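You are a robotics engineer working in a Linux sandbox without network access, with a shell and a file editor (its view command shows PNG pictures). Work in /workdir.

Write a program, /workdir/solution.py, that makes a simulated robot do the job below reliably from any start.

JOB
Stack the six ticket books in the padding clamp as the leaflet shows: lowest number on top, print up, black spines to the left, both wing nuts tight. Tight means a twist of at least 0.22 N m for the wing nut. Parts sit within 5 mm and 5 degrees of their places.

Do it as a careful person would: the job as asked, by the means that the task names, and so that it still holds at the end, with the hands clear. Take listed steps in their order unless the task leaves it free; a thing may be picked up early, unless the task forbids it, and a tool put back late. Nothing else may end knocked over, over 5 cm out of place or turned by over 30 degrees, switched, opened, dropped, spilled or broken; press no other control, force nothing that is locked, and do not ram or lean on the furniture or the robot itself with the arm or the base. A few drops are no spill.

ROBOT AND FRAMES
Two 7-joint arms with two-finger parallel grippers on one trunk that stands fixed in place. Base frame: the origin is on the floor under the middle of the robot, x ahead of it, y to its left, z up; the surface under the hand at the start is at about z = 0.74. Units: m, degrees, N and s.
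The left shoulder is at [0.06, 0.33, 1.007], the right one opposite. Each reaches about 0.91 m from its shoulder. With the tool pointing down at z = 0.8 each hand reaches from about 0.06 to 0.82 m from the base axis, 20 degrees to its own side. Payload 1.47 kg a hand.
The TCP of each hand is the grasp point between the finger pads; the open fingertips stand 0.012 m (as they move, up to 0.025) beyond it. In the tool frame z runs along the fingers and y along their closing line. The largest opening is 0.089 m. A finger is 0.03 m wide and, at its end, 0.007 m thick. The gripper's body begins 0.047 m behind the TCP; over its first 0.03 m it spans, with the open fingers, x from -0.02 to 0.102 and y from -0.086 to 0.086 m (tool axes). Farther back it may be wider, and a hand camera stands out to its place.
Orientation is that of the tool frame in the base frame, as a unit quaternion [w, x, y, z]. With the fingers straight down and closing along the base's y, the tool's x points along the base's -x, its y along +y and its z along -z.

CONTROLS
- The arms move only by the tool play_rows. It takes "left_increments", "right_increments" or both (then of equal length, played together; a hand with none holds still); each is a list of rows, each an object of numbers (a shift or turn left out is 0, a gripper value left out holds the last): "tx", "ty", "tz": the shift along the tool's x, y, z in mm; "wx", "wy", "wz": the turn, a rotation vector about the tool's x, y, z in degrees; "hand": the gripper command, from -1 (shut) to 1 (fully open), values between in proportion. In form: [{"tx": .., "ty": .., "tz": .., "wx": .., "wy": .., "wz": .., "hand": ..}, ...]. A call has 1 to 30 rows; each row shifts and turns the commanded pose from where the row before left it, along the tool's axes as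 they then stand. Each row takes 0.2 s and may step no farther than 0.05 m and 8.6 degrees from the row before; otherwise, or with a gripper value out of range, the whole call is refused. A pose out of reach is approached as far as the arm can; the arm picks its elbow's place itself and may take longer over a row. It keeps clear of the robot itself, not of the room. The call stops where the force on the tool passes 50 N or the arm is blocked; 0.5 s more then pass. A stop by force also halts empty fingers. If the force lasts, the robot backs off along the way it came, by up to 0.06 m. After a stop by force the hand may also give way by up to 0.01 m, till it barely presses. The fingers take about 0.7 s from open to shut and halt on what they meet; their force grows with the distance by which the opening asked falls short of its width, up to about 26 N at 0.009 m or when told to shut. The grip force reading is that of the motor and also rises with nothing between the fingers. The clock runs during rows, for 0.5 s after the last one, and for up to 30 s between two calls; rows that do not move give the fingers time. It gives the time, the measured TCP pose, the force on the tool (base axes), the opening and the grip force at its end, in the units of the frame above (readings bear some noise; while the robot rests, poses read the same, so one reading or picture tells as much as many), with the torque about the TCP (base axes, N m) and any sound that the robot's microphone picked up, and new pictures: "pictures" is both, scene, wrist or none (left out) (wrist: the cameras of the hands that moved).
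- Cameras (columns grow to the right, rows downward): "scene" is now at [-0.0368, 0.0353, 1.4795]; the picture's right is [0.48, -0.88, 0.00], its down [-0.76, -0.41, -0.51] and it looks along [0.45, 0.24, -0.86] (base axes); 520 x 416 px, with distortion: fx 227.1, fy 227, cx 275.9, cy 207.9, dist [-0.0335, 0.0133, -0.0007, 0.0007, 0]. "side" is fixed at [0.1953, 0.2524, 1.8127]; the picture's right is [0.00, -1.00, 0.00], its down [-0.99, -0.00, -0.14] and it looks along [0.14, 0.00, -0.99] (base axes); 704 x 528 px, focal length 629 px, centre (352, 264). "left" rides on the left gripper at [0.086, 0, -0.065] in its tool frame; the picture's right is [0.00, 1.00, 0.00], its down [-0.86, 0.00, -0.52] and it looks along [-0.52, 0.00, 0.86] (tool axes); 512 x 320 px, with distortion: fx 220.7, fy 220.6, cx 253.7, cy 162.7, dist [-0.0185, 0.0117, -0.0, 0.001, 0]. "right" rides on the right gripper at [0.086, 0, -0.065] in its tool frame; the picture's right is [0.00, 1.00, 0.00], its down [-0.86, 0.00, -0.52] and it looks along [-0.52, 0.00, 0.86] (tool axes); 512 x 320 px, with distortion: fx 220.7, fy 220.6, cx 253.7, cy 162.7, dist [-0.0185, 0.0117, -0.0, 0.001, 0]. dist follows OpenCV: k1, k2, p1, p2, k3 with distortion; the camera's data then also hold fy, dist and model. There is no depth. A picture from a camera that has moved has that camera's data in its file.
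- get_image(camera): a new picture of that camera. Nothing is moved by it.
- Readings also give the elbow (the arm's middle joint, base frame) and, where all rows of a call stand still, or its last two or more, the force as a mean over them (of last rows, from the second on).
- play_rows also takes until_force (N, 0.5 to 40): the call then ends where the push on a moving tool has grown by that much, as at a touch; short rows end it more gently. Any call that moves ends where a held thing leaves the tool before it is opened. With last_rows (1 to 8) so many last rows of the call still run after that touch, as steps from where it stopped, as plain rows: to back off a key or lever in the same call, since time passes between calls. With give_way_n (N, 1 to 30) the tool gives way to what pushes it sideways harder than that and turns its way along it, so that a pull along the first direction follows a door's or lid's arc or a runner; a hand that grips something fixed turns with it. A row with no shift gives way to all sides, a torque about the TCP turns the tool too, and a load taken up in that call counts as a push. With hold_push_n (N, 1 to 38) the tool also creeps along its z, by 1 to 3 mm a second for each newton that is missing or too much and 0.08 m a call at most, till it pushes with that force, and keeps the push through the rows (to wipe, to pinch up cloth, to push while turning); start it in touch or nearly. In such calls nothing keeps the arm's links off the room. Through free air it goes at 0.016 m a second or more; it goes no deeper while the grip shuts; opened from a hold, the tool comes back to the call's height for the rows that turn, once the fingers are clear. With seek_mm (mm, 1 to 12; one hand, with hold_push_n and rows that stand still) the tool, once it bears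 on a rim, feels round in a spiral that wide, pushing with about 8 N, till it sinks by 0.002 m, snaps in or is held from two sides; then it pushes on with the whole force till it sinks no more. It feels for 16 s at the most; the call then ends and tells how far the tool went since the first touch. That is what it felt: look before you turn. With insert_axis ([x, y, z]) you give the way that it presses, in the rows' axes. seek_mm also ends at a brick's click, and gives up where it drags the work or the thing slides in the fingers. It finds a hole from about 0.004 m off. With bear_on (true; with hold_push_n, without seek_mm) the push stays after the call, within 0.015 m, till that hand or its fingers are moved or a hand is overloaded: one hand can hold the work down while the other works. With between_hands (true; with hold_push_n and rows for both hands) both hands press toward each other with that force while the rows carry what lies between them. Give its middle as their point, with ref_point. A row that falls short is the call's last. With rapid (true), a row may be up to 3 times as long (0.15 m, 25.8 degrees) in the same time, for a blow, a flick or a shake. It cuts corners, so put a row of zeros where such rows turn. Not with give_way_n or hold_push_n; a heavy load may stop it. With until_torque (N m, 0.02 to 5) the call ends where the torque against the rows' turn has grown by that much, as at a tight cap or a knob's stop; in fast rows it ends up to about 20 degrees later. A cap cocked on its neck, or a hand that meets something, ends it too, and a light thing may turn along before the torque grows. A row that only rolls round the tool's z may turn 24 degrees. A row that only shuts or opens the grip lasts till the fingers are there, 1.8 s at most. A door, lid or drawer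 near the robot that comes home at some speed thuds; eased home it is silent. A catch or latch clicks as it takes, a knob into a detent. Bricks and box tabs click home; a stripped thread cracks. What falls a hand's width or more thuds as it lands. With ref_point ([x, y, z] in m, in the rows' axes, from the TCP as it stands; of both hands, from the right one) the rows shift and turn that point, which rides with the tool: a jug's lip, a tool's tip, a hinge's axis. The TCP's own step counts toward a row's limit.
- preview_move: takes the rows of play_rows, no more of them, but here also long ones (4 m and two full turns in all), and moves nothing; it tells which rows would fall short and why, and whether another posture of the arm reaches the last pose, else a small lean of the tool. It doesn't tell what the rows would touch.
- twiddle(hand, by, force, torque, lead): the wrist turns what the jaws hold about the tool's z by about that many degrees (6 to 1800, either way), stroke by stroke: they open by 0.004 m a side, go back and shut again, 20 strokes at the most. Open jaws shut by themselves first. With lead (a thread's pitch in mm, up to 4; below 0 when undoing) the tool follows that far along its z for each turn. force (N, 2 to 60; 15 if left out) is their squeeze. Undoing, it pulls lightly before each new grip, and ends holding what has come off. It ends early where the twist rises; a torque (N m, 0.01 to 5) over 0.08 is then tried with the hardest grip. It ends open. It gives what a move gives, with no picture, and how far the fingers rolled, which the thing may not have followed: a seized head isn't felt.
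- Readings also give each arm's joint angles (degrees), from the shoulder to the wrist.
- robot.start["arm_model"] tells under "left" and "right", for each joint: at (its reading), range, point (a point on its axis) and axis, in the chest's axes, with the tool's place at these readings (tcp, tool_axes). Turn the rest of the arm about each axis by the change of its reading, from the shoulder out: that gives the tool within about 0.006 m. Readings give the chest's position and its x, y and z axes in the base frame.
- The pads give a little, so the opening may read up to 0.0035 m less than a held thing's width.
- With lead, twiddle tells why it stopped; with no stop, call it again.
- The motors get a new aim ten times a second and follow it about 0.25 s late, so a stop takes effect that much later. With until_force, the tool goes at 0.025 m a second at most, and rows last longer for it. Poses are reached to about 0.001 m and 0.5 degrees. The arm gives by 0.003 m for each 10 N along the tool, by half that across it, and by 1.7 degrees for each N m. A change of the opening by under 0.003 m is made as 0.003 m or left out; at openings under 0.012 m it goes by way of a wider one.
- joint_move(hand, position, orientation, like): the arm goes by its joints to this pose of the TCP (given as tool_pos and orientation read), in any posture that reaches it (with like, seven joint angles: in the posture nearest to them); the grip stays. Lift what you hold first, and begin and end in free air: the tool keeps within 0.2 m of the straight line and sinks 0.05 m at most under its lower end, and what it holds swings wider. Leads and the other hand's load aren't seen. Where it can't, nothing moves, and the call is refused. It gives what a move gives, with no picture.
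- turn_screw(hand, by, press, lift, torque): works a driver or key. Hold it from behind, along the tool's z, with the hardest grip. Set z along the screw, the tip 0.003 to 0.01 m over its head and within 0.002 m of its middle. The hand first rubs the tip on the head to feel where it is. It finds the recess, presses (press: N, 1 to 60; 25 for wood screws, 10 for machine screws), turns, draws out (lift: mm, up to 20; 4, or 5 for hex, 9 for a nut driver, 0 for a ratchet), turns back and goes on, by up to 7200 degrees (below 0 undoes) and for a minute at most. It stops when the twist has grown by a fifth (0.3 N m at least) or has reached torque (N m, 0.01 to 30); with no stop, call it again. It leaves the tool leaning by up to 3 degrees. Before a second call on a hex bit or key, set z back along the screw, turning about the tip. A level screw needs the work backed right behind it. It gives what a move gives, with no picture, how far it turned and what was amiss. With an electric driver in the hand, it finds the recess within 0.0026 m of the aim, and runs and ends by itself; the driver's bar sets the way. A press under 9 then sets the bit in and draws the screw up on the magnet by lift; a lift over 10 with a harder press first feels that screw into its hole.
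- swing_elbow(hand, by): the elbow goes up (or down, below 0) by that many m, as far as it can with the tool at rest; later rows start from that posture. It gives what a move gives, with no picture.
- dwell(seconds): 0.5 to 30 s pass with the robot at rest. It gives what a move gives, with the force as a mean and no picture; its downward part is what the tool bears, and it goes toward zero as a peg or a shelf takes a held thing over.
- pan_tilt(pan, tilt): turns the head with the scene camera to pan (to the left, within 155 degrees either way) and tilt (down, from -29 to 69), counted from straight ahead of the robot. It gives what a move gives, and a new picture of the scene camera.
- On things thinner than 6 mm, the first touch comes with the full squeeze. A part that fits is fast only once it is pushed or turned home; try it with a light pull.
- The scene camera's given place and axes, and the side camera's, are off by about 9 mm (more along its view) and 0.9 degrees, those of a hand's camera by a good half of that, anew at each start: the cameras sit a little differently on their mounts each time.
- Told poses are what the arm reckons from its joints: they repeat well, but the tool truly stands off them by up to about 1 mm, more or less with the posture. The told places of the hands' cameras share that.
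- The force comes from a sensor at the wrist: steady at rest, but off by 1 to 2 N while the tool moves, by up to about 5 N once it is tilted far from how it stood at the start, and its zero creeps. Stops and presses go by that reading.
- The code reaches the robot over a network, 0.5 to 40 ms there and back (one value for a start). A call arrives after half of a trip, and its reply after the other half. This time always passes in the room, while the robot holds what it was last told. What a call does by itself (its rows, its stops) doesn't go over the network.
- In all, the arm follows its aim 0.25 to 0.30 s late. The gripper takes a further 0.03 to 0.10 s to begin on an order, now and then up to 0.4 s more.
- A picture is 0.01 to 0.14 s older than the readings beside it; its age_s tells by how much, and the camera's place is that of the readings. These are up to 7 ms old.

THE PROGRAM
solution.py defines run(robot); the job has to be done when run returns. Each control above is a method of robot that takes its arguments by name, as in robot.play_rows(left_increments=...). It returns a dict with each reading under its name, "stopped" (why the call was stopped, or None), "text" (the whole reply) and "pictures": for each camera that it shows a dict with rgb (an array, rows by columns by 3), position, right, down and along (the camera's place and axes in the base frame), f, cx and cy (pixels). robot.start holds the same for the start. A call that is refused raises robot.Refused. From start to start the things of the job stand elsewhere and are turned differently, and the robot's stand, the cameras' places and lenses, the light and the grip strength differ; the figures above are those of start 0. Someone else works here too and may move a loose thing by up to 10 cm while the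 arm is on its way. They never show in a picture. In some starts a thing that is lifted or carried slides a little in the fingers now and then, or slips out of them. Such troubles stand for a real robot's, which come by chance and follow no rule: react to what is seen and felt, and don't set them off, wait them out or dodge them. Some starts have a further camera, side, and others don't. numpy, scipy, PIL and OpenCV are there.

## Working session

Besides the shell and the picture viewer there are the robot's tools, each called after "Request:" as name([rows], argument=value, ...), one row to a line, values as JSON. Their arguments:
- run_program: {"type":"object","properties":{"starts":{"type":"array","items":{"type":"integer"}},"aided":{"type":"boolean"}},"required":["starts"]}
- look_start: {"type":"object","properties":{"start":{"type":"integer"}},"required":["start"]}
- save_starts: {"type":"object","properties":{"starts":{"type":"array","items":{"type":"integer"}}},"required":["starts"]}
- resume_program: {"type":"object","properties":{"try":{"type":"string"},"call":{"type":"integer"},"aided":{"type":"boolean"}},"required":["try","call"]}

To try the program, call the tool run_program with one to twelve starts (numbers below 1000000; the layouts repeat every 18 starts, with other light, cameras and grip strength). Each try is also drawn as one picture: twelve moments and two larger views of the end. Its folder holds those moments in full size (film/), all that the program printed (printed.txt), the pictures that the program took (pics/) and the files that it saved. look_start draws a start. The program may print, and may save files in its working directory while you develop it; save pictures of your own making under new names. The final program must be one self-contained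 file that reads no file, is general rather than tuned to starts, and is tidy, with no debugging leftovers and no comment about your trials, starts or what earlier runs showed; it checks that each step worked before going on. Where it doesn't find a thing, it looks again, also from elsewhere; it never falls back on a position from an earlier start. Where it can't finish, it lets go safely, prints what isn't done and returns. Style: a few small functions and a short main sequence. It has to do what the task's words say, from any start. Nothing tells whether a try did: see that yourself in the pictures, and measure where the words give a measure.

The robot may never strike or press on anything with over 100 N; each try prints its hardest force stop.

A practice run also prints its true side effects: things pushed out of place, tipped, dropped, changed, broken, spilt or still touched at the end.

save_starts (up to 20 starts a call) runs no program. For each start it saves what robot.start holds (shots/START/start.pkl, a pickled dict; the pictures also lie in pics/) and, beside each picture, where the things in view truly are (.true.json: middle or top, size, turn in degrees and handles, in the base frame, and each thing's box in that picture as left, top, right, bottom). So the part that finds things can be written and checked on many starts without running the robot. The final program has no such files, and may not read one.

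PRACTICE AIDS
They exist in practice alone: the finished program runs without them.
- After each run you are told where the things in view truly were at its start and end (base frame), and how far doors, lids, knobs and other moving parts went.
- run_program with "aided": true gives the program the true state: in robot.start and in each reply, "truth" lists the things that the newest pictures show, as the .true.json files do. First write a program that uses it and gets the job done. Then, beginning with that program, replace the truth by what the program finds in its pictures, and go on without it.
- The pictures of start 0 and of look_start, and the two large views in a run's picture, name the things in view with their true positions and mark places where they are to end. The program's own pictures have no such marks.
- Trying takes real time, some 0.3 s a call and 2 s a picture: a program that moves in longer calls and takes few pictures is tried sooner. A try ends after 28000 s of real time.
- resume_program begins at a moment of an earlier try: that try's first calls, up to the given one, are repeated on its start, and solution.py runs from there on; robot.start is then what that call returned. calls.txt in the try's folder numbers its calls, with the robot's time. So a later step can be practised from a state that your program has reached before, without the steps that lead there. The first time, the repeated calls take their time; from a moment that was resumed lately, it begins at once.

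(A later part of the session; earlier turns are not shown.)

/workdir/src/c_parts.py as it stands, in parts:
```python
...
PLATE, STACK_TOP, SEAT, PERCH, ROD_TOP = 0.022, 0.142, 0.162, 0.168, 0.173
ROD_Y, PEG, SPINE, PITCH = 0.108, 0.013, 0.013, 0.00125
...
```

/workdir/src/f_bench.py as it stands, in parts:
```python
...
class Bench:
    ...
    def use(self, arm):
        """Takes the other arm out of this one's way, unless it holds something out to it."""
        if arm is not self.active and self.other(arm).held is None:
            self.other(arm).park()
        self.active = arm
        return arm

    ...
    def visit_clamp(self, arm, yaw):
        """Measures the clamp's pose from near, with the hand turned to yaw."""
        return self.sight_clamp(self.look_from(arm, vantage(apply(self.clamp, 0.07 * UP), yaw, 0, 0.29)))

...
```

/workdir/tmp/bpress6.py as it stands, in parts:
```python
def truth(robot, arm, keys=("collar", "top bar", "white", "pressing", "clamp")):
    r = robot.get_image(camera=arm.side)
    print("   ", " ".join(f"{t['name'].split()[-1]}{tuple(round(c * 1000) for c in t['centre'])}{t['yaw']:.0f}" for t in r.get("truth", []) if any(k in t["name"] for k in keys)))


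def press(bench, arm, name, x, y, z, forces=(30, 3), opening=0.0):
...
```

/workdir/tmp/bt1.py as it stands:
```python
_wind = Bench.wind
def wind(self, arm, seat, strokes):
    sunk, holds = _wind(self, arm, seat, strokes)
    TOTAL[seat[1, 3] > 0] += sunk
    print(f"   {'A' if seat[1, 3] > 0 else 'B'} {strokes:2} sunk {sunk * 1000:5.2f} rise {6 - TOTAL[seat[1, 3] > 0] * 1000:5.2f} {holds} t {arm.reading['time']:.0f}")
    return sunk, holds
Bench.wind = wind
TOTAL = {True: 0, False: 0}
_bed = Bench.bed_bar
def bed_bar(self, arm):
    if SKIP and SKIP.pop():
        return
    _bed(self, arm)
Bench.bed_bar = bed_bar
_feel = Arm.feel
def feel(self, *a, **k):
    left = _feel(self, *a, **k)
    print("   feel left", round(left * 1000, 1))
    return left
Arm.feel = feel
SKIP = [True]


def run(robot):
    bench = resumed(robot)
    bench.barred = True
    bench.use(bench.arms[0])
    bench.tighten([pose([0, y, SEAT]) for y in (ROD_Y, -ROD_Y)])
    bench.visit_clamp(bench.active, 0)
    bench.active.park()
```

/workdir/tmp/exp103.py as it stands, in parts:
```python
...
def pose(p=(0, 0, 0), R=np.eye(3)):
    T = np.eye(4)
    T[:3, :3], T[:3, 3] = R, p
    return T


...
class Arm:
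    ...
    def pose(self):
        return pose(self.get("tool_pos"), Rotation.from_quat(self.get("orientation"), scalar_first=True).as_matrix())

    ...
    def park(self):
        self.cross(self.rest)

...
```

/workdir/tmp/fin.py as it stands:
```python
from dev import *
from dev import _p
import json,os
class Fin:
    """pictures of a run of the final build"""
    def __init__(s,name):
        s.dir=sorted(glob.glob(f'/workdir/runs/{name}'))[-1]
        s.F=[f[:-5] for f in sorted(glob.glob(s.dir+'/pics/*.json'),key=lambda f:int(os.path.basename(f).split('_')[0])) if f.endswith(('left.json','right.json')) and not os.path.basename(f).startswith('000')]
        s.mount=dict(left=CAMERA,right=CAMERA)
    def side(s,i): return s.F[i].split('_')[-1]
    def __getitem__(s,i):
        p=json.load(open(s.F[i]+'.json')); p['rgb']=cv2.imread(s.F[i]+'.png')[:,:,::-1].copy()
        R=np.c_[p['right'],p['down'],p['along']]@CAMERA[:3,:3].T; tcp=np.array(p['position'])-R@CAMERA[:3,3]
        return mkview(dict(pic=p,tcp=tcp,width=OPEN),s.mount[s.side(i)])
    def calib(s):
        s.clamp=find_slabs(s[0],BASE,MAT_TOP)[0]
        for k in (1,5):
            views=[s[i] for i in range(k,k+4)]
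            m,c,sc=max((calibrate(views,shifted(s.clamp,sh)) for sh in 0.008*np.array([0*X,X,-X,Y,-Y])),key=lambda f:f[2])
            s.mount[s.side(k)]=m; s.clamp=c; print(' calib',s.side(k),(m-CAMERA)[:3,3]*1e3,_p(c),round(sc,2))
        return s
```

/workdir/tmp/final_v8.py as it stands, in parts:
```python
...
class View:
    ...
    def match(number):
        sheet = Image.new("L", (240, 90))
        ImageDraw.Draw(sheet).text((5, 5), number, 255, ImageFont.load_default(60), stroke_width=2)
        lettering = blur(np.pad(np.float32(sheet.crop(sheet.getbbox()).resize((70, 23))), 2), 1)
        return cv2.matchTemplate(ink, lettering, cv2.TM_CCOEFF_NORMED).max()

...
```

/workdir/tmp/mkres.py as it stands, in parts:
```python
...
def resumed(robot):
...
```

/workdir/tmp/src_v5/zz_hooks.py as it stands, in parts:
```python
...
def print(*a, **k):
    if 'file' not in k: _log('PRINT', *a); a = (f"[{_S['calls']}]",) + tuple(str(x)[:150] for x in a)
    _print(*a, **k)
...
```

Request:
run_program(starts=[117,118,119,120,121,122,123,124,125,126,127,128])

```text
start 117: the program ran to its end; ended at 1709 s after 856 calls; force stops 0; side effects: none; picture: runs/063_start117/film.png
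truly, at the start (base frame, m): corner guide middle [0.573, -0.002, 0.819], turned -90.0 degrees; corner guide middle [0.573, -0.072, 0.819], turned -90.0 degrees; orange ticket book middle [0.344, 0.43, 0.76], turned -90.0 degrees; blue ticket book middle [0.422, -0.05, 0.76], turned -90.0 degrees; green ticket book middle [0.501, 0.43, 0.76], turned -90.0 degrees; pink ticket book middle [0.422, 0.43, 0.76], turned -90.0 degrees; yellow ticket book middle [0.344, -0.05, 0.76], turned -90.0 degrees; white ticket book middle [0.58, 0.43, 0.76], turned -90.0 degrees; pressing board middle [0.501, -0.05, 0.758], turned -90.0 degrees; pressing board middle [0.52, 0.19, 0.758], turned -90.0 degrees; top bar middle [0.581, 0.19, 0.758], turned -90.0 degrees; steel collar middle [0.347, 0.586, 0.752], turned -19.0 degrees; steel collar middle [0.58, -0.166, 0.756], turned 81.0 degrees; wing nut middle [0.433, 0.566, 0.763], turned 146.0 degrees; wing nut middle [0.406, -0.198, 0.763], turned 161.0 degrees; padding clamp base middle [0.417, 0.19, 0.839], turned -90.0 degrees
truly, at the end (base frame, m): corner guide middle [0.436, 0.125, 0.823], turned -90.0 degrees; corner guide middle [0.438, 0.255, 0.823], turned -1.0 degrees; orange ticket book middle [0.415, 0.191, 0.793], turned -92.0 degrees; blue ticket book middle [0.414, 0.19, 0.809], turned -92.0 degrees; green ticket book middle [0.415, 0.191, 0.825], turned -91.0 degrees; pink ticket book middle [0.416, 0.19, 0.84], turned -91.0 degrees; yellow ticket book middle [0.416, 0.191, 0.856], turned -91.0 degrees; white ticket book middle [0.416, 0.191, 0.872], turned -91.0 degrees; pressing board middle [0.415, 0.191, 0.78], turned -92.0 degrees; pressing board middle [0.416, 0.191, 0.886], turned -92.0 degrees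; top bar middle [0.416, 0.19, 0.898], turned 89.0 degrees; steel collar middle [0.415, 0.081, 0.908], turned 12.0 degrees; steel collar middle [0.417, 0.299, 0.908], turned -144.0 degrees; wing nut middle [0.415, 0.082, 0.922], turned 52.0 degrees; wing nut middle [0.417, 0.298, 0.923], turned -123.0 degrees
Trouble with the collar: it is not where it was.
The books are stacked in the clamp and both wing nuts are tight.

start 118: the program ran to its end; ended at 1759 s after 925 calls; force stops 0; side effects: none; picture: runs/063_start118/film.png
truly, at the start (base frame, m): corner guide middle [0.623, -0.002, 0.819], turned -90.0 degrees; corner guide middle [0.623, -0.072, 0.819], turned -90.0 degrees; orange ticket book middle [0.394, 0.43, 0.76], turned -90.0 degrees; blue ticket book middle [0.472, -0.05, 0.76], turned -90.0 degrees; green ticket book middle [0.551, 0.43, 0.76], turned -90.0 degrees; pink ticket book middle [0.472, 0.43, 0.76], turned -90.0 degrees; yellow ticket book middle [0.394, -0.05, 0.76], turned -90.0 degrees; white ticket book middle [0.63, 0.43, 0.76], turned -90.0 degrees; pressing board middle [0.585, -0.158, 0.758], turned 155.0 degrees; pressing board middle [0.57, 0.19, 0.758], turned -90.0 degrees; top bar middle [0.631, 0.19, 0.758], turned -90.0 degrees; steel collar middle [0.598, 0.588, 0.751], turned -115.0 degrees; steel collar middle [0.675, -0.068, 0.751], turned 21.0 degrees; wing nut middle [0.473, 0.597, 0.749], turned 163.0 degrees; wing nut middle [0.465, -0.213, 0.753], turned 119.0 degrees; padding clamp base middle [0.467, 0.19, 0.839], turned -90.0 degrees
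truly, at the end (base frame, m): corner guide middle [0.487, 0.125, 0.823], turned -90.0 degrees; corner guide middle [0.488, 0.255, 0.823], turned -1.0 degrees; orange ticket book middle [0.465, 0.191, 0.793], turned -92.0 degrees; blue ticket book middle [0.466, 0.19, 0.809], turned -92.0 degrees; green ticket book middle [0.466, 0.191, 0.825], turned -90.0 degrees; pink ticket book middle [0.467, 0.19, 0.84], turned -90.0 degrees; yellow ticket book middle [0.466, 0.19, 0.856], turned -90.0 degrees; white ticket book middle [0.466, 0.191, 0.872], turned -90.0 degrees; pressing board middle [0.466, 0.191, 0.78], turned -89.0 degrees; pressing board middle [0.466, 0.191, 0.886], turned 89.0 degrees; top bar middle [0.467, 0.19, 0.898], turned 90.0 degrees; steel collar middle [0.467, 0.082, 0.908], turned 60.0 degrees; steel collar middle [0.467, 0.298, 0.908], turned -132.0 degrees; wing nut middle [0.467, 0.082, 0.923], turned 58.0 degrees; wing nut middle [0.467, 0.298, 0.923], turned -149.0 degrees
Trouble with the wing nut: the fingers missed it.
Trouble with the wing nut: the fingers missed it.
The books are stacked in the clamp and both wing nuts are tight.

start 119: the program ran to its end; ended at 1588 s after 837 calls; force stops 0; side effects: none; picture: runs/063_start119/film.png
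truly, at the start (base frame, m): corner guide middle [0.623, 0.047, 0.819], turned -90.0 degrees; corner guide middle [0.623, -0.023, 0.819], turned -90.0 degrees; orange ticket book middle [0.363, 0.457, 0.76], turned 102.0 degrees; blue ticket book middle [0.472, 0.0, 0.76], turned -90.0 degrees; green ticket book middle [0.551, 0.48, 0.76], turned -90.0 degrees; pink ticket book middle [0.472, 0.48, 0.76], turned -90.0 degrees; yellow ticket book middle [0.394, 0.0, 0.76], turned -90.0 degrees; white ticket book middle [0.637, 0.505, 0.76], turned 103.0 degrees; pressing board middle [0.551, 0.0, 0.758], turned -90.0 degrees; pressing board middle [0.57, 0.24, 0.758], turned -90.0 degrees; top bar middle [0.631, 0.24, 0.758], turned -90.0 degrees; steel collar middle [0.44, 0.642, 0.752], turned -3.0 degrees; steel collar middle [0.377, -0.13, 0.756], turned 166.0 degrees; wing nut middle [0.406, 0.571, 0.763], turned 22.0 degrees; wing nut middle [0.416, -0.169, 0.749], turned 164.0 degrees; padding clamp base middle [0.467, 0.24, 0.839], turned -90.0 degrees
truly, at the end (base frame, m): corner guide middle [0.488, 0.175, 0.824], turned -90.0 degrees; corner guide middle [0.487, 0.305, 0.823], turned 0.0 degrees; orange ticket book middle [0.464, 0.239, 0.793], turned -88.0 degrees; blue ticket book middle [0.464, 0.24, 0.809], turned -88.0 degrees; green ticket book middle [0.466, 0.24, 0.825], turned -90.0 degrees; pink ticket book middle [0.466, 0.239, 0.84], turned -90.0 degrees; yellow ticket book middle [0.464, 0.24, 0.856], turned -90.0 degrees; white ticket book middle [0.464, 0.239, 0.872], turned -90.0 degrees; pressing board middle [0.464, 0.24, 0.78], turned -91.0 degrees; pressing board middle [0.465, 0.239, 0.886], turned 90.0 degrees; top bar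 middle [0.466, 0.239, 0.898], turned 90.0 degrees; steel collar middle [0.466, 0.348, 0.908], turned -158.0 degrees; steel collar middle [0.466, 0.132, 0.908], turned 112.0 degrees; wing nut middle [0.467, 0.132, 0.923], turned 51.0 degrees; wing nut middle [0.467, 0.348, 0.923], turned -72.0 degrees; padding clamp base middle [0.467, 0.24, 0.839], turned -90.0 degrees
Trouble with the ticket book: the left arm was stopped: stopped in row 4 (left hand): the held thing left the tool; the commanded pose is now the measured one.
The books are stacked in the clamp and both wing nuts are tight.

start 120: the program ran to its end; ended at 1588 s after 854 calls; force stops 0; side effects: none; picture: runs/063_start120/film.png
truly, at the start (base frame, m): corner guide middle [0.522, 0.098, 0.819], turned -90.0 degrees; corner guide middle [0.522, 0.028, 0.819], turned -90.0 degrees; orange ticket book middle [0.294, 0.53, 0.76], turned -90.0 degrees; blue ticket book middle [0.372, 0.05, 0.76], turned -90.0 degrees; green ticket book middle [0.451, 0.53, 0.76], turned -90.0 degrees; pink ticket book middle [0.372, 0.53, 0.76], turned -90.0 degrees; yellow ticket book middle [0.294, 0.05, 0.76], turned -90.0 degrees; white ticket book middle [0.53, 0.53, 0.76], turned -90.0 degrees; pressing board middle [0.526, -0.062, 0.758], turned 153.0 degrees; pressing board middle [0.47, 0.29, 0.758], turned -90.0 degrees; top bar middle [0.531, 0.29, 0.758], turned -90.0 degrees; steel collar middle [0.554, 0.648, 0.756], turned 147.0 degrees; steel collar middle [0.27, 0.183, 0.756], turned -58.0 degrees; wing nut middle [0.352, 0.634, 0.763], turned 68.0 degrees; wing nut middle [0.315, -0.082, 0.763], turned -97.0 degrees; padding clamp base middle [0.367, 0.29, 0.839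], turned -90.0 degrees
truly, at the end (base frame, m): corner guide middle [0.387, 0.225, 0.823], turned -90.0 degrees; corner guide middle [0.387, 0.355, 0.823], turned 0.0 degrees; orange ticket book middle [0.364, 0.291, 0.793], turned -89.0 degrees; blue ticket book middle [0.364, 0.29, 0.809], turned -91.0 degrees; green ticket book middle [0.366, 0.29, 0.824], turned -90.0 degrees; pink ticket book middle [0.366, 0.29, 0.84], turned -90.0 degrees; yellow ticket book middle [0.365, 0.291, 0.856], turned -90.0 degrees; white ticket book middle [0.365, 0.289, 0.872], turned -90.0 degrees; pressing board middle [0.364, 0.29, 0.78], turned 91.0 degrees; pressing board middle [0.366, 0.289, 0.886], turned -90.0 degrees; top bar middle [0.366, 0.29, 0.898], turned -90.0 degrees; steel collar middle [0.366, 0.398, 0.908], turned 16.0 degrees; steel collar middle [0.366, 0.182, 0.908], turned -83.0 degrees; wing nut middle [0.366, 0.398, 0.923], turned -80.0 degrees; wing nut middle [0.366, 0.182, 0.923], turned -61.0 degrees; padding clamp base middle [0.366, 0.29, 0.839], turned -90.0 degrees
Trouble with the wing nut: it is not where it was.
The books are stacked in the clamp and both wing nuts are tight.

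start 121: the program ran to its end; ended at 1499 s after 797 calls; force stops 0; side effects: none; picture: runs/063_start121/film.png
truly, at the start (base frame, m): corner guide middle [0.573, 0.097, 0.819], turned -90.0 degrees; corner guide middle [0.573, 0.027, 0.819], turned -90.0 degrees; orange ticket book middle [0.344, 0.53, 0.76], turned -90.0 degrees; blue ticket book middle [0.474, 0.075, 0.76], turned -9.0 degrees; green ticket book middle [0.501, 0.53, 0.76], turned -90.0 degrees; pink ticket book middle [0.422, 0.53, 0.76], turned -90.0 degrees; yellow ticket book middle [0.344, 0.05, 0.76], turned -90.0 degrees; white ticket book middle [0.58, 0.53, 0.76], turned -90.0 degrees; pressing board middle [0.579, -0.088, 0.758], turned 165.0 degrees; pressing board middle [0.52, 0.29, 0.758], turned -90.0 degrees; top bar middle [0.581, 0.29, 0.758], turned -90.0 degrees; steel collar middle [0.615, 0.635, 0.756], turned -136.0 degrees; steel collar middle [0.329, -0.072, 0.756], turned 83.0 degrees; wing nut middle [0.414, 0.658, 0.763], turned -154.0 degrees; wing nut middle [0.423, -0.079, 0.763], turned 77.0 degrees; padding clamp base middle [0.417, 0.29, 0.839], turned -90.0 degrees
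truly, at the end (base frame, m): corner guide middle [0.437, 0.225, 0.823], turned -88.0 degrees; corner guide middle [0.437, 0.355, 0.823], turned -1.0 degrees; orange ticket book middle [0.415, 0.29, 0.793], turned -89.0 degrees; blue ticket book middle [0.414, 0.29, 0.809], turned -92.0 degrees; green ticket book middle [0.415, 0.289, 0.825], turned -90.0 degrees; pink ticket book middle [0.415, 0.29, 0.84], turned -90.0 degrees; yellow ticket book middle [0.414, 0.29, 0.856], turned -90.0 degrees; white ticket book middle [0.414, 0.289, 0.872], turned -90.0 degrees; pressing board middle [0.415, 0.289, 0.78], turned -89.0 degrees; pressing board middle [0.416, 0.289, 0.886], turned -90.0 degrees; top bar middle [0.416, 0.289, 0.898], turned 90.0 degrees; steel collar middle [0.416, 0.398, 0.908], turned -55.0 degrees; steel collar middle [0.416, 0.182, 0.908], turned 50.0 degrees; wing nut middle [0.416, 0.182, 0.923], turned 167.0 degrees; wing nut middle [0.417, 0.398, 0.923], turned 100.0 degrees; padding clamp base middle [0.417, 0.29, 0.839], turned -90.0 degrees
The books are stacked in the clamp and both wing nuts are tight.

start 122: the program ran to its end; ended at 1516 s after 800 calls; force stops 0; side effects: none; picture: runs/063_start122/film.png
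truly, at the start (base frame, m): corner guide middle [0.623, -0.003, 0.819], turned -90.0 degrees; corner guide middle [0.623, -0.073, 0.819], turned -90.0 degrees; orange ticket book middle [0.359, 0.318, 0.76], turned -91.0 degrees; blue ticket book middle [0.472, -0.05, 0.76], turned -90.0 degrees; green ticket book middle [0.551, 0.43, 0.76], turned -90.0 degrees; pink ticket book middle [0.472, 0.43, 0.76], turned -90.0 degrees; yellow ticket book middle [0.394, -0.05, 0.76], turned -90.0 degrees; white ticket book middle [0.63, 0.43, 0.76], turned -90.0 degrees; pressing board middle [0.55, -0.039, 0.758], turned 95.0 degrees; pressing board middle [0.577, 0.234, 0.758], turned -91.0 degrees; top bar middle [0.631, 0.19, 0.758], turned -90.0 degrees; steel collar middle [0.611, 0.567, 0.756], turned 172.0 degrees; steel collar middle [0.362, 0.087, 0.756], turned -69.0 degrees; wing nut middle [0.398, 0.452, 0.763], turned 35.0 degrees; wing nut middle [0.551, -0.172, 0.763], turned -43.0 degrees; padding clamp base middle [0.467, 0.19, 0.839], turned -90.0 degrees
truly, at the end (base frame, m): corner guide middle [0.487, 0.125, 0.823], turned -90.0 degrees; corner guide middle [0.486, 0.256, 0.823], turned 0.0 degrees; orange ticket book middle [0.464, 0.191, 0.793], turned -91.0 degrees; blue ticket book middle [0.463, 0.19, 0.809], turned -90.0 degrees; green ticket book middle [0.463, 0.191, 0.825], turned -90.0 degrees; pink ticket book middle [0.465, 0.19, 0.84], turned -90.0 degrees; yellow ticket book middle [0.464, 0.191, 0.856], turned -90.0 degrees; white ticket book middle [0.465, 0.191, 0.872], turned -90.0 degrees; pressing board middle [0.465, 0.19, 0.78], turned 89.0 degrees; pressing board middle [0.465, 0.19, 0.886], turned -90.0 degrees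; top bar middle [0.466, 0.19, 0.898], turned 90.0 degrees; steel collar middle [0.465, 0.299, 0.908], turned 114.0 degrees; steel collar middle [0.466, 0.082, 0.908], turned -45.0 degrees; wing nut middle [0.466, 0.083, 0.923], turned -122.0 degrees; wing nut middle [0.466, 0.299, 0.923], turned 45.0 degrees
Trouble with the ticket book: it is not where it was.
Trouble with the collar: it doesn't sit in its place.
The books are stacked in the clamp and both wing nuts are tight.

start 123: the program ran to its end; ended at 1606 s after 847 calls; force stops 0; side effects: none; picture: runs/063_start123/film.png
truly, at the start (base frame, m): corner guide middle [0.573, -0.002, 0.819], turned -90.0 degrees; corner guide middle [0.573, -0.072, 0.819], turned -90.0 degrees; orange ticket book middle [0.344, 0.43, 0.76], turned -90.0 degrees; blue ticket book middle [0.422, -0.05, 0.76], turned -90.0 degrees; green ticket book middle [0.501, 0.43, 0.76], turned -90.0 degrees; pink ticket book middle [0.422, 0.43, 0.76], turned -90.0 degrees; yellow ticket book middle [0.344, -0.05, 0.76], turned -90.0 degrees; white ticket book middle [0.58, 0.43, 0.76], turned -90.0 degrees; pressing board middle [0.501, -0.05, 0.758], turned -90.0 degrees; pressing board middle [0.52, 0.19, 0.758], turned -90.0 degrees; top bar middle [0.581, 0.19, 0.758], turned -90.0 degrees; steel collar middle [0.578, 0.545, 0.756], turned 100.0 degrees; steel collar middle [0.496, -0.191, 0.756], turned 44.0 degrees; wing nut middle [0.471, 0.589, 0.751], turned -10.0 degrees; wing nut middle [0.362, -0.156, 0.763], turned -153.0 degrees; padding clamp base middle [0.417, 0.19, 0.839], turned -90.0 degrees
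truly, at the end (base frame, m): corner guide middle [0.437, 0.125, 0.824], turned -90.0 degrees; corner guide middle [0.438, 0.255, 0.823], turned 0.0 degrees; orange ticket book middle [0.416, 0.19, 0.793], turned -91.0 degrees; blue ticket book middle [0.415, 0.19, 0.809], turned -91.0 degrees; green ticket book middle [0.416, 0.189, 0.825], turned -90.0 degrees; pink ticket book middle [0.416, 0.19, 0.84], turned -90.0 degrees; yellow ticket book middle [0.415, 0.189, 0.856], turned -90.0 degrees; white ticket book middle [0.415, 0.189, 0.872], turned -90.0 degrees; pressing board middle [0.416, 0.19, 0.78], turned -91.0 degrees; pressing board middle [0.415, 0.189, 0.886], turned 90.0 degrees; top bar middle [0.416, 0.189, 0.898], turned 90.0 degrees; steel collar middle [0.416, 0.298, 0.908], turned 167.0 degrees; steel collar middle [0.416, 0.082, 0.908], turned 134.0 degrees; wing nut middle [0.417, 0.298, 0.923], turned -98.0 degrees; wing nut middle [0.417, 0.082, 0.923], turned 0.0 degrees
Trouble with the wing nut: it is not where it was.
The books are stacked in the clamp and both wing nuts are tight.

start 124: the program ran to its end; ended at 1362 s after 704 calls; force stops 0; side effects: none; picture: runs/063_start124/film.png
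truly, at the start (base frame, m): corner guide middle [0.522, 0.048, 0.819], turned -90.0 degrees; corner guide middle [0.523, -0.022, 0.819], turned -90.0 degrees; orange ticket book middle [0.294, 0.48, 0.76], turned -90.0 degrees; blue ticket book middle [0.372, 0.0, 0.76], turned -90.0 degrees; green ticket book middle [0.451, 0.48, 0.76], turned -90.0 degrees; pink ticket book middle [0.372, 0.48, 0.76], turned -90.0 degrees; yellow ticket book middle [0.294, 0.0, 0.76], turned -90.0 degrees; white ticket book middle [0.537, 0.533, 0.76], turned -85.0 degrees; pressing board middle [0.451, 0.0, 0.758], turned -90.0 degrees; pressing board middle [0.47, 0.24, 0.758], turned -90.0 degrees; top bar middle [0.531, 0.24, 0.758], turned -90.0 degrees; steel collar middle [0.432, 0.598, 0.756], turned -90.0 degrees; steel collar middle [0.286, -0.121, 0.756], turned -23.0 degrees; wing nut middle [0.389, 0.588, 0.763], turned -62.0 degrees; wing nut middle [0.447, -0.104, 0.763], turned -41.0 degrees; padding clamp base middle [0.367, 0.24, 0.839], turned -90.0 degrees
truly, at the end (base frame, m): corner guide middle [0.388, 0.175, 0.824], turned -90.0 degrees; corner guide middle [0.388, 0.305, 0.823], turned 0.0 degrees; orange ticket book middle [0.365, 0.24, 0.793], turned -88.0 degrees; blue ticket book middle [0.365, 0.239, 0.809], turned -91.0 degrees; green ticket book middle [0.367, 0.239, 0.825], turned -90.0 degrees; pink ticket book middle [0.367, 0.239, 0.84], turned -90.0 degrees; yellow ticket book middle [0.366, 0.239, 0.856], turned -90.0 degrees; white ticket book middle [0.366, 0.238, 0.872], turned -90.0 degrees; pressing board middle [0.367, 0.241, 0.78], turned 91.0 degrees; pressing board middle [0.366, 0.239, 0.886], turned -90.0 degrees; top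 bar middle [0.367, 0.239, 0.898], turned -90.0 degrees; steel collar middle [0.367, 0.347, 0.908], turned -120.0 degrees; steel collar middle [0.367, 0.131, 0.908], turned -77.0 degrees; wing nut middle [0.367, 0.132, 0.923], turned 85.0 degrees; wing nut middle [0.367, 0.348, 0.923], turned -65.0 degrees; padding clamp base middle [0.367, 0.24, 0.839], turned -90.0 degrees
The books are stacked in the clamp and both wing nuts are tight.

start 125: the program ran to its end; ended at 2636 s after 1375 calls; force stops 0; side effects: none; picture: runs/063_start125/film.png
truly, at the start (base frame, m): corner guide middle [0.573, -0.102, 0.819], turned -90.0 degrees; corner guide middle [0.573, -0.172, 0.819], turned -90.0 degrees; orange ticket book middle [0.303, 0.262, 0.759], turned -95.0 degrees; blue ticket book middle [0.423, -0.132, 0.76], turned 82.0 degrees; green ticket book middle [0.501, 0.33, 0.76], turned -90.0 degrees; pink ticket book middle [0.393, 0.312, 0.76], turned -101.0 degrees; yellow ticket book middle [0.344, -0.15, 0.76], turned -90.0 degrees; white ticket book middle [0.58, 0.33, 0.76], turned -90.0 degrees; pressing board middle [0.501, -0.15, 0.758], turned -90.0 degrees; pressing board middle [0.52, 0.09, 0.758], turned -90.0 degrees; top bar middle [0.581, 0.09, 0.758], turned -90.0 degrees; steel collar middle [0.497, 0.475, 0.756], turned -173.0 degrees; steel collar middle [0.451, -0.294, 0.756], turned -87.0 degrees; wing nut middle [0.368, 0.502, 0.749], turned -11.0 degrees; wing nut middle [0.385, -0.321, 0.748], turned 6.0 degrees; padding clamp base middle [0.417, 0.09, 0.839], turned -90.0 degrees
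truly, at the end (base frame, m): corner guide middle [0.438, 0.156, 0.823], turned -1.0 degrees; corner guide middle [0.438, 0.026, 0.823], turned -90.0 degrees; orange ticket book middle [0.414, 0.09, 0.794], turned -88.0 degrees; blue ticket book middle [0.416, 0.09, 0.81], turned -89.0 degrees; green ticket book middle [0.416, 0.09, 0.825], turned -90.0 degrees; pink ticket book middle [0.416, 0.089, 0.841], turned -89.0 degrees; yellow ticket book middle [0.416, 0.09, 0.857], turned -89.0 degrees; white ticket book middle [0.417, 0.091, 0.873], turned -89.0 degrees; pressing board middle [0.415, 0.09, 0.78], turned -88.0 degrees; pressing board middle [0.416, 0.09, 0.887], turned -89.0 degrees; top bar middle [0.418, 0.09, 0.899], turned 90.0 degrees; steel collar middle [0.417, 0.198, 0.908], turned -179.0 degrees; steel collar middle [0.417, -0.018, 0.91], turned -139.0 degrees; wing nut middle [0.418, 0.198, 0.923], turned 174.0 degrees; wing nut middle [0.417, -0.017, 0.925], turned -6.0 degrees
Trouble with the ticket book: the left arm was stopped: stopped in row 5 (left hand): the held thing left the tool; the commanded pose is now the measured one.
Trouble with the wing nut: the fingers missed it.
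Trouble with the wing nuts: they don't squeeze the books.
Trouble with the wing nuts: they don't squeeze the books.
Trouble with the wing nuts: they don't squeeze the books.
Stopped: the wing nuts don't get tight. Not done: tightening the nuts.

start 126: the program ran to its end; ended at 1510 s after 790 calls; force stops 0; side effects: none; picture: runs/063_start126/film.png
truly, at the start (base frame, m): corner guide middle [0.522, 0.048, 0.819], turned -90.0 degrees; corner guide middle [0.523, -0.022, 0.819], turned -90.0 degrees; orange ticket book middle [0.279, 0.569, 0.76], turned -89.0 degrees; blue ticket book middle [0.372, 0.0, 0.76], turned -90.0 degrees; green ticket book middle [0.451, 0.48, 0.76], turned -90.0 degrees; pink ticket book middle [0.372, 0.48, 0.76], turned -90.0 degrees; yellow ticket book middle [0.292, -0.021, 0.76], turned 98.0 degrees; white ticket book middle [0.53, 0.48, 0.76], turned -90.0 degrees; pressing board middle [0.451, 0.0, 0.758], turned -90.0 degrees; pressing board middle [0.47, 0.24, 0.758], turned -90.0 degrees; top bar middle [0.531, 0.24, 0.758], turned -90.0 degrees; steel collar middle [0.512, 0.603, 0.756], turned 109.0 degrees; steel collar middle [0.25, 0.092, 0.751], turned -55.0 degrees; wing nut middle [0.414, 0.615, 0.763], turned -146.0 degrees; wing nut middle [0.473, -0.13, 0.763], turned -13.0 degrees; padding clamp base middle [0.367, 0.24, 0.839], turned -90.0 degrees
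truly, at the end (base frame, m): corner guide middle [0.387, 0.175, 0.824], turned -90.0 degrees; corner guide middle [0.387, 0.305, 0.823], turned -1.0 degrees; orange ticket book middle [0.365, 0.24, 0.793], turned -89.0 degrees; blue ticket book middle [0.363, 0.239, 0.809], turned -92.0 degrees; green ticket book middle [0.364, 0.24, 0.825], turned -90.0 degrees; pink ticket book middle [0.365, 0.239, 0.84], turned -90.0 degrees; yellow ticket book middle [0.365, 0.239, 0.856], turned -90.0 degrees; white ticket book middle [0.365, 0.238, 0.872], turned -90.0 degrees; pressing board middle [0.365, 0.24, 0.78], turned 91.0 degrees; pressing board middle [0.365, 0.239, 0.886], turned -90.0 degrees; top bar middle [0.366, 0.24, 0.898], turned -90.0 degrees; steel collar middle [0.366, 0.131, 0.908], turned 107.0 degrees; steel collar middle [0.366, 0.348, 0.908], turned -34.0 degrees; wing nut middle [0.367, 0.348, 0.923], turned 94.0 degrees; wing nut middle [0.366, 0.132, 0.923], turned 4.0 degrees; padding clamp base middle [0.366, 0.24, 0.839], turned -90.0 degrees
Trouble with the collar: the fingers missed it.
The books are stacked in the clamp and both wing nuts are tight.

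start 127: the program ran to its end; ended at 1495 s after 771 calls; force stops 0; side effects: none; picture: runs/063_start127/film.png
truly, at the start (base frame, m): corner guide middle [0.573, -0.052, 0.819], turned -90.0 degrees; corner guide middle [0.573, -0.122, 0.819], turned -90.0 degrees; orange ticket book middle [0.344, 0.38, 0.76], turned -90.0 degrees; blue ticket book middle [0.423, -0.087, 0.76], turned -86.0 degrees; green ticket book middle [0.501, 0.38, 0.76], turned -90.0 degrees; pink ticket book middle [0.422, 0.38, 0.76], turned -90.0 degrees; yellow ticket book middle [0.344, -0.1, 0.76], turned -90.0 degrees; white ticket book middle [0.58, 0.38, 0.76], turned -90.0 degrees; pressing board middle [0.501, -0.1, 0.758], turned -90.0 degrees; pressing board middle [0.52, 0.14, 0.758], turned -90.0 degrees; top bar middle [0.581, 0.14, 0.758], turned -90.0 degrees; steel collar middle [0.507, 0.479, 0.756], turned -148.0 degrees; steel collar middle [0.556, -0.182, 0.756], turned -179.0 degrees; wing nut middle [0.372, 0.5, 0.763], turned 35.0 degrees; wing nut middle [0.455, -0.225, 0.763], turned -164.0 degrees; padding clamp base middle [0.417, 0.14, 0.839], turned -90.0 degrees
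truly, at the end (base frame, m): corner guide middle [0.438, 0.205, 0.823], turned 1.0 degrees; corner guide middle [0.438, 0.075, 0.823], turned -90.0 degrees; orange ticket book middle [0.415, 0.139, 0.793], turned -91.0 degrees; blue ticket book middle [0.415, 0.14, 0.809], turned -89.0 degrees; green ticket book middle [0.417, 0.14, 0.825], turned -90.0 degrees; pink ticket book middle [0.417, 0.14, 0.84], turned -91.0 degrees; yellow ticket book middle [0.417, 0.14, 0.856], turned -91.0 degrees; white ticket book middle [0.417, 0.14, 0.872], turned -91.0 degrees; pressing board middle [0.415, 0.139, 0.78], turned -90.0 degrees; pressing board middle [0.417, 0.14, 0.886], turned 89.0 degrees; top bar middle [0.417, 0.14, 0.898], turned 90.0 degrees; steel collar middle [0.416, 0.248, 0.908], turned 150.0 degrees; steel collar middle [0.417, 0.032, 0.908], turned 143.0 degrees; wing nut middle [0.417, 0.248, 0.923], turned -55.0 degrees; wing nut middle [0.417, 0.032, 0.923], turned -130.0 degrees
Trouble with the ticket book: it is not where it was.
The books are stacked in the clamp and both wing nuts are tight.

start 128: the program ran to its end; ended at 1622 s after 823 calls; force stops 0; side effects: none; picture: runs/063_start128/film.png
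truly, at the start (base frame, m): corner guide middle [0.523, -0.052, 0.819], turned -90.0 degrees; corner guide middle [0.523, -0.122, 0.819], turned -90.0 degrees; orange ticket book middle [0.267, 0.474, 0.76], turned 82.0 degrees; blue ticket book middle [0.372, -0.1, 0.76], turned -90.0 degrees; green ticket book middle [0.451, 0.38, 0.76], turned -90.0 degrees; pink ticket book middle [0.372, 0.38, 0.76], turned -90.0 degrees; yellow ticket book middle [0.294, -0.1, 0.76], turned -90.0 degrees; white ticket book middle [0.544, 0.443, 0.76], turned 95.0 degrees; pressing board middle [0.451, -0.1, 0.758], turned -90.0 degrees; pressing board middle [0.47, 0.14, 0.758], turned -90.0 degrees; top bar middle [0.531, 0.14, 0.758], turned -90.0 degrees; steel collar middle [0.267, 0.235, 0.756], turned 24.0 degrees; steel collar middle [0.575, -0.18, 0.751], turned -57.0 degrees; wing nut middle [0.352, 0.498, 0.763], turned 0.0 degrees; wing nut middle [0.323, -0.241, 0.763], turned 44.0 degrees; padding clamp base middle [0.367, 0.14, 0.839], turned -90.0 degrees
truly, at the end (base frame, m): corner guide middle [0.387, 0.075, 0.823], turned -90.0 degrees; corner guide middle [0.388, 0.205, 0.823], turned 0.0 degrees; orange ticket book middle [0.366, 0.14, 0.793], turned -92.0 degrees; blue ticket book middle [0.366, 0.141, 0.809], turned -92.0 degrees; green ticket book middle [0.368, 0.141, 0.825], turned -90.0 degrees; pink ticket book middle [0.368, 0.141, 0.84], turned -90.0 degrees; yellow ticket book middle [0.367, 0.14, 0.856], turned -90.0 degrees; white ticket book middle [0.367, 0.14, 0.872], turned -90.0 degrees; pressing board middle [0.366, 0.14, 0.78], turned -91.0 degrees; pressing board middle [0.367, 0.14, 0.886], turned 89.0 degrees; top bar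 middle [0.368, 0.14, 0.898], turned -90.0 degrees; steel collar middle [0.367, 0.032, 0.908], turned 47.0 degrees; steel collar middle [0.368, 0.249, 0.908], turned -39.0 degrees; wing nut middle [0.367, 0.248, 0.923], turned -56.0 degrees; wing nut middle [0.367, 0.032, 0.922], turned -134.0 degrees
Trouble with the wing nut: it doesn't sit in its place.
The books are stacked in the clamp and both wing nuts are tight.
```

```bash
cd /workdir
python - <<'EOF'
import re
L=[l.split() for l in open('runs/063_start125/calls.txt') if re.match(r'\d+ ',l)]
t=[float(l[1]) for l in L]; n=[l[3] for l in L]
dt=[0]+[b-a for a,b in zip(t,t[1:])]
k=[i for i in range(2,len(L)-2) if n[i]=='play_rows' and dt[i]>5.5 and n[i-1]==n[i-2]=='play_rows' and 0.8<dt[i-1]<1.8 and dt[i-2]<2.9 and n[i+1]=='play_rows' and dt[i+1]<1.7 and t[i]>900]
print([L[i][0] for i in k])
for i in range(k[0]-32,k[0]+2): print(L[i],round(dt[i],1))
EOF
```

```text
['610', '615', '620', '625', '630', '635', '654', '659', '664', '669', '674', '687', '692', '697', '710', '715', '720', '753', '794', '820', '875', '880', '885', '890', '895', '918', '923', '943', '949', '962', '968', '973', '1006', '1031', '1057', '1083', '1122', '1127', '1132', '1137', '1142', '1147', '1169', '1174', '1194', '1200', '1205', '1218', '1224', '1229', '1259', '1301', '1326']
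['578', '1056.7', 's', 'play_rows'] 1.1
['579', '1060.4', 's', 'play_rows'] 3.7
['580', '1061.6', 's', 'play_rows'] 1.2
['581', '1064.4', 's', 'play_rows'] 2.8
['582', '1065.9', 's', 'play_rows'] 1.5
['583', '1066.0', 's', 'get_image'] 0.1
['584', '1067.1', 's', 'play_rows'] 1.1
['585', '1069.6', 's', 'play_rows'] 2.5
['586', '1072.7', 's', 'play_rows'] 3.1
['587', '1073.6', 's', 'play_rows'] 0.9
['588', '1075.2', 's', 'play_rows'] 1.6
['589', '1075.2', 's', 'get_image'] 0.0
['590', '1078.1', 's', 'play_rows'] 2.9
['591', '1080.6', 's', 'play_rows'] 2.5
['592', '1081.4', 's', 'play_rows'] 0.8
['593', '1081.4', 's', 'get_image'] 0.0
['594', '1083.8', 's', 'play_rows'] 2.4
['595', '1086.8', 's', 'play_rows'] 3.0
['596', '1091.4', 's', 'play_rows'] 4.6
['597', '1092.5', 's', 'play_rows'] 1.1
['598', '1095.1', 's', 'play_rows'] 2.6
['599', '1097.7', 's', 'play_rows'] 2.6
['600', '1098.4', 's', 'play_rows'] 0.7
['601', '1098.5', 's', 'get_image'] 0.1
['602', '1100.7', 's', 'play_rows'] 2.2
['603', '1100.7', 's', 'get_image'] 0.0
['604', '1103.3', 's', 'play_rows'] 2.6
['605', '1104.9', 's', 'play_rows'] 1.6
['606', '1104.9', 's', 'get_image'] 0.0
['607', '1112.6', 's', 'play_rows'] 7.7
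['608', '1113.6', 's', 'play_rows'] 1.0
['609', '1114.7', 's', 'play_rows'] 1.1
['610', '1121.3', 's', 'play_rows'] 6.6
['611', '1122.5', 's', 'play_rows'] 1.2
```

View /workdir/runs/063_start125/film.png

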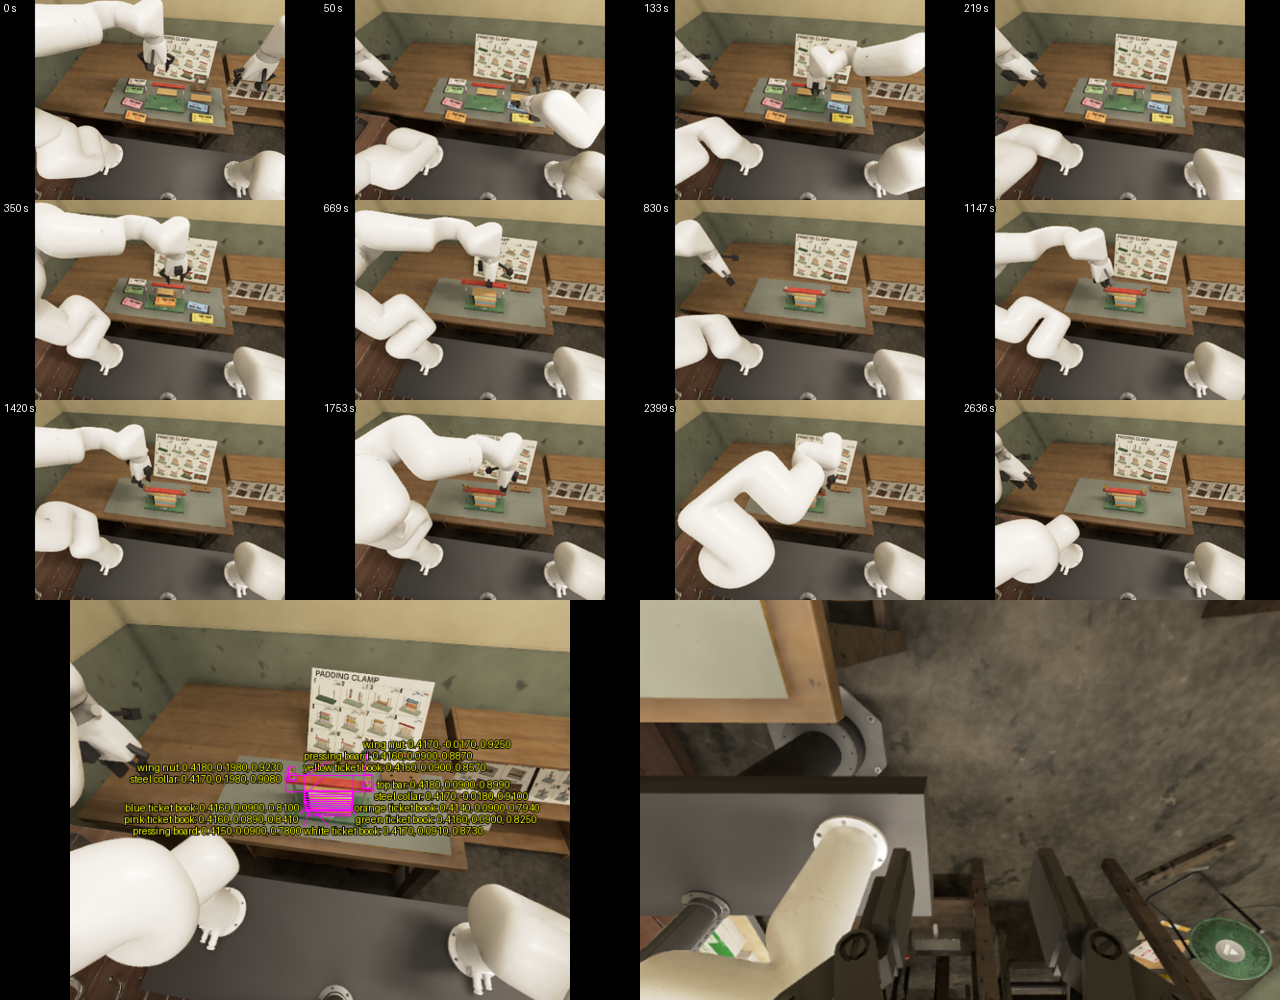

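```bash
cd /workdir && python - <<'EOF'
a=open('tmp/bpress6.py').read(); a=a[:a.index('def run(robot)')]
b=open('tmp/bt1.py').read(); b=b[:b.index('_bed = Bench')]
s=a+b+'''

def run(robot):
    bench = resumed(robot)
    bench.barred = True
    arm = bench.use(bench.arms[0])
    seats = [pose([0, y, SEAT]) for y in (ROD_Y, -ROD_Y)]
    def ends(forces=(15, 3)):
        for y in (0.062, -0.062):
            press(bench, arm, f"bar {y}", 0, y, STACK_TOP + 0.012, forces)
        bench.visit_clamp(arm, 0)
        truth(robot, arm, ("collar", "top bar", "white", "pressing", "clamp", "nut"))
    bench.visit_clamp(arm, 0)
    truth(robot, arm, ("collar", "top bar", "white", "pressing", "clamp", "nut"))
    bench.bed_bar(arm)
    ends()
    rises = np.full(2, PERCH - SEAT)
    for k, side in enumerate((0, 1) * 6):
        sunk, holds = bench.wind(arm, seats[side], int(np.clip(rises[side] / (PITCH / 2), 1, 6)))
        rises[side] -= sunk
        if k > 1:
            truth(robot, arm, ("collar", "top bar", "nut"))
        if holds:
            break
    ends()
    bench.active.park()
'''
open('tmp/bt2.py','w').write(s)
EOF
python tmp/mkres.py 063_start125 tmp/bt2.py
```

```text
1294 lines
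 calib left [ 2.3   1.36 -7.04] (418.8 90.0 752.0 y0.2 t0.0) 0.81
 calib right [ 8.49 -7.54 -9.57] (417.7 90.6 752.0 y0.0 t0.0) 0.79
(464.0 90.1 740.0 y0.2 t0.0) 0.8191154248017422
```

Request:
resume_program(try="063_start125", call=589, aided=true)

```text
start 125: the program ran to its end; ended at 1467 s after 192 calls; force stops 0; side effects: none; picture: runs/064_start125/film.png
truly, at the start (base frame, m): corner guide middle [0.573, -0.102, 0.819], turned -90.0 degrees; corner guide middle [0.573, -0.172, 0.819], turned -90.0 degrees; orange ticket book middle [0.303, 0.262, 0.759], turned -95.0 degrees; blue ticket book middle [0.423, -0.132, 0.76], turned 82.0 degrees; green ticket book middle [0.501, 0.33, 0.76], turned -90.0 degrees; pink ticket book middle [0.393, 0.312, 0.76], turned -101.0 degrees; yellow ticket book middle [0.344, -0.15, 0.76], turned -90.0 degrees; white ticket book middle [0.58, 0.33, 0.76], turned -90.0 degrees; pressing board middle [0.501, -0.15, 0.758], turned -90.0 degrees; pressing board middle [0.52, 0.09, 0.758], turned -90.0 degrees; top bar middle [0.581, 0.09, 0.758], turned -90.0 degrees; steel collar middle [0.497, 0.475, 0.756], turned -173.0 degrees; steel collar middle [0.451, -0.294, 0.756], turned -87.0 degrees; wing nut middle [0.368, 0.502, 0.749], turned -11.0 degrees; wing nut middle [0.385, -0.321, 0.748], turned 6.0 degrees; padding clamp base middle [0.417, 0.09, 0.839], turned -90.0 degrees
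truly, at the end (base frame, m): corner guide middle [0.438, 0.155, 0.823], turned 0.0 degrees; corner guide middle [0.438, 0.025, 0.823], turned -90.0 degrees; orange ticket book middle [0.415, 0.091, 0.794], turned -88.0 degrees; blue ticket book middle [0.417, 0.09, 0.81], turned -89.0 degrees; green ticket book middle [0.416, 0.09, 0.826], turned -90.0 degrees; pink ticket book middle [0.417, 0.09, 0.842], turned -90.0 degrees; yellow ticket book middle [0.417, 0.091, 0.858], turned -90.0 degrees; white ticket book middle [0.417, 0.091, 0.874], turned -90.0 degrees; pressing board middle [0.415, 0.09, 0.78], turned -88.0 degrees; pressing board middle [0.416, 0.09, 0.888], turned -90.0 degrees; top bar middle [0.418, 0.09, 0.9], turned 90.0 degrees; steel collar middle [0.418, 0.198, 0.91], turned 180.0 degrees; steel collar middle [0.418, -0.018, 0.91], turned -139.0 degrees; wing nut middle [0.417, 0.198, 0.925], turned 58.0 degrees; wing nut middle [0.417, -0.018, 0.925], turned 12.0 degrees; letter tray middle [0.03, 0.842, 0.892], turned 0.0 degrees
    book(417, 91, 874)-90 board(415, 90, 780)-88 board(416, 90, 888)-90 bar(418, 90, 900)90 collar(418, 198, 909)180 collar(418, -17, 910)-139 nut(417, 198, 930)-120 nut(417, -18, 930)116 base(417, 90, 839)-90
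1106 bar 0.062 [(15, 928.9), (3, 929.8)]
1118 bar -0.062 [(15, 930.1), (3, 930.3)]
    book(417, 90, 874)-90 board(415, 90, 780)-88 board(416, 89, 888)-90 bar(418, 89, 900)90 collar(417, 197, 909)180 collar(418, -19, 910)-139 nut(417, 198, 930)-120 nut(417, -18, 930)116 base(417, 90, 839)-90
   A  6 sunk  3.75 rise  2.25 False t 1216
   B  6 sunk  3.40 rise  2.60 False t 1307
   A  3 sunk  1.87 rise  0.38 False t 1361
    bar(418, 90, 900)90 collar(418, 198, 909)180 collar(418, -18, 910)-139 nut(417, 198, 925)58 nut(417, -18, 927)-145
   B  4 sunk  1.95 rise  0.65 True t 1432
    bar(418, 90, 900)90 collar(418, 198, 910)180 collar(417, -18, 910)-139 nut(417, 198, 925)58 nut(417, -18, 925)12
1445 bar 0.062 [(15, 929.8), (3, 930.4)]
1456 bar -0.062 [(15, 930.5), (3, 930.6)]
    book(417, 91, 874)-90 board(415, 90, 780)-88 board(416, 90, 888)-90 bar(418, 90, 900)90 collar(418, 198, 910)180 collar(418, -18, 910)-139 nut(417, 198, 925)58 nut(417, -18, 925)12 base(417, 90, 839)-90
```

```bash
cd /workdir && cat $(ls -d runs/*_start125 | tail -1)/printed.txt
```

```text
    book(417, 91, 874)-90 board(415, 90, 780)-88 board(416, 90, 888)-90 bar(418, 90, 900)90 collar(418, 198, 909)180 collar(418, -17, 910)-139 nut(417, 198, 930)-120 nut(417, -18, 930)116 base(417, 90, 839)-90
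1106 bar 0.062 [(15, 928.9), (3, 929.8)]
1118 bar -0.062 [(15, 930.1), (3, 930.3)]
    book(417, 90, 874)-90 board(415, 90, 780)-88 board(416, 89, 888)-90 bar(418, 89, 900)90 collar(417, 197, 909)180 collar(418, -19, 910)-139 nut(417, 198, 930)-120 nut(417, -18, 930)116 base(417, 90, 839)-90
   A  6 sunk  3.75 rise  2.25 False t 1216
   B  6 sunk  3.40 rise  2.60 False t 1307
   A  3 sunk  1.87 rise  0.38 False t 1361
    bar(418, 90, 900)90 collar(418, 198, 909)180 collar(418, -18, 910)-139 nut(417, 198, 925)58 nut(417, -18, 927)-145
   B  4 sunk  1.95 rise  0.65 True t 1432
    bar(418, 90, 900)90 collar(418, 198, 910)180 collar(417, -18, 910)-139 nut(417, 198, 925)58 nut(417, -18, 925)12
1445 bar 0.062 [(15, 929.8), (3, 930.4)]
1456 bar -0.062 [(15, 930.5), (3, 930.6)]
    book(417, 91, 874)-90 board(415, 90, 780)-88 board(416, 90, 888)-90 bar(418, 90, 900)90 collar(418, 198, 910)180 collar(418, -18, 910)-139 nut(417, 198, 925)58 nut(417, -18, 925)12 base(417, 90, 839)-90
```

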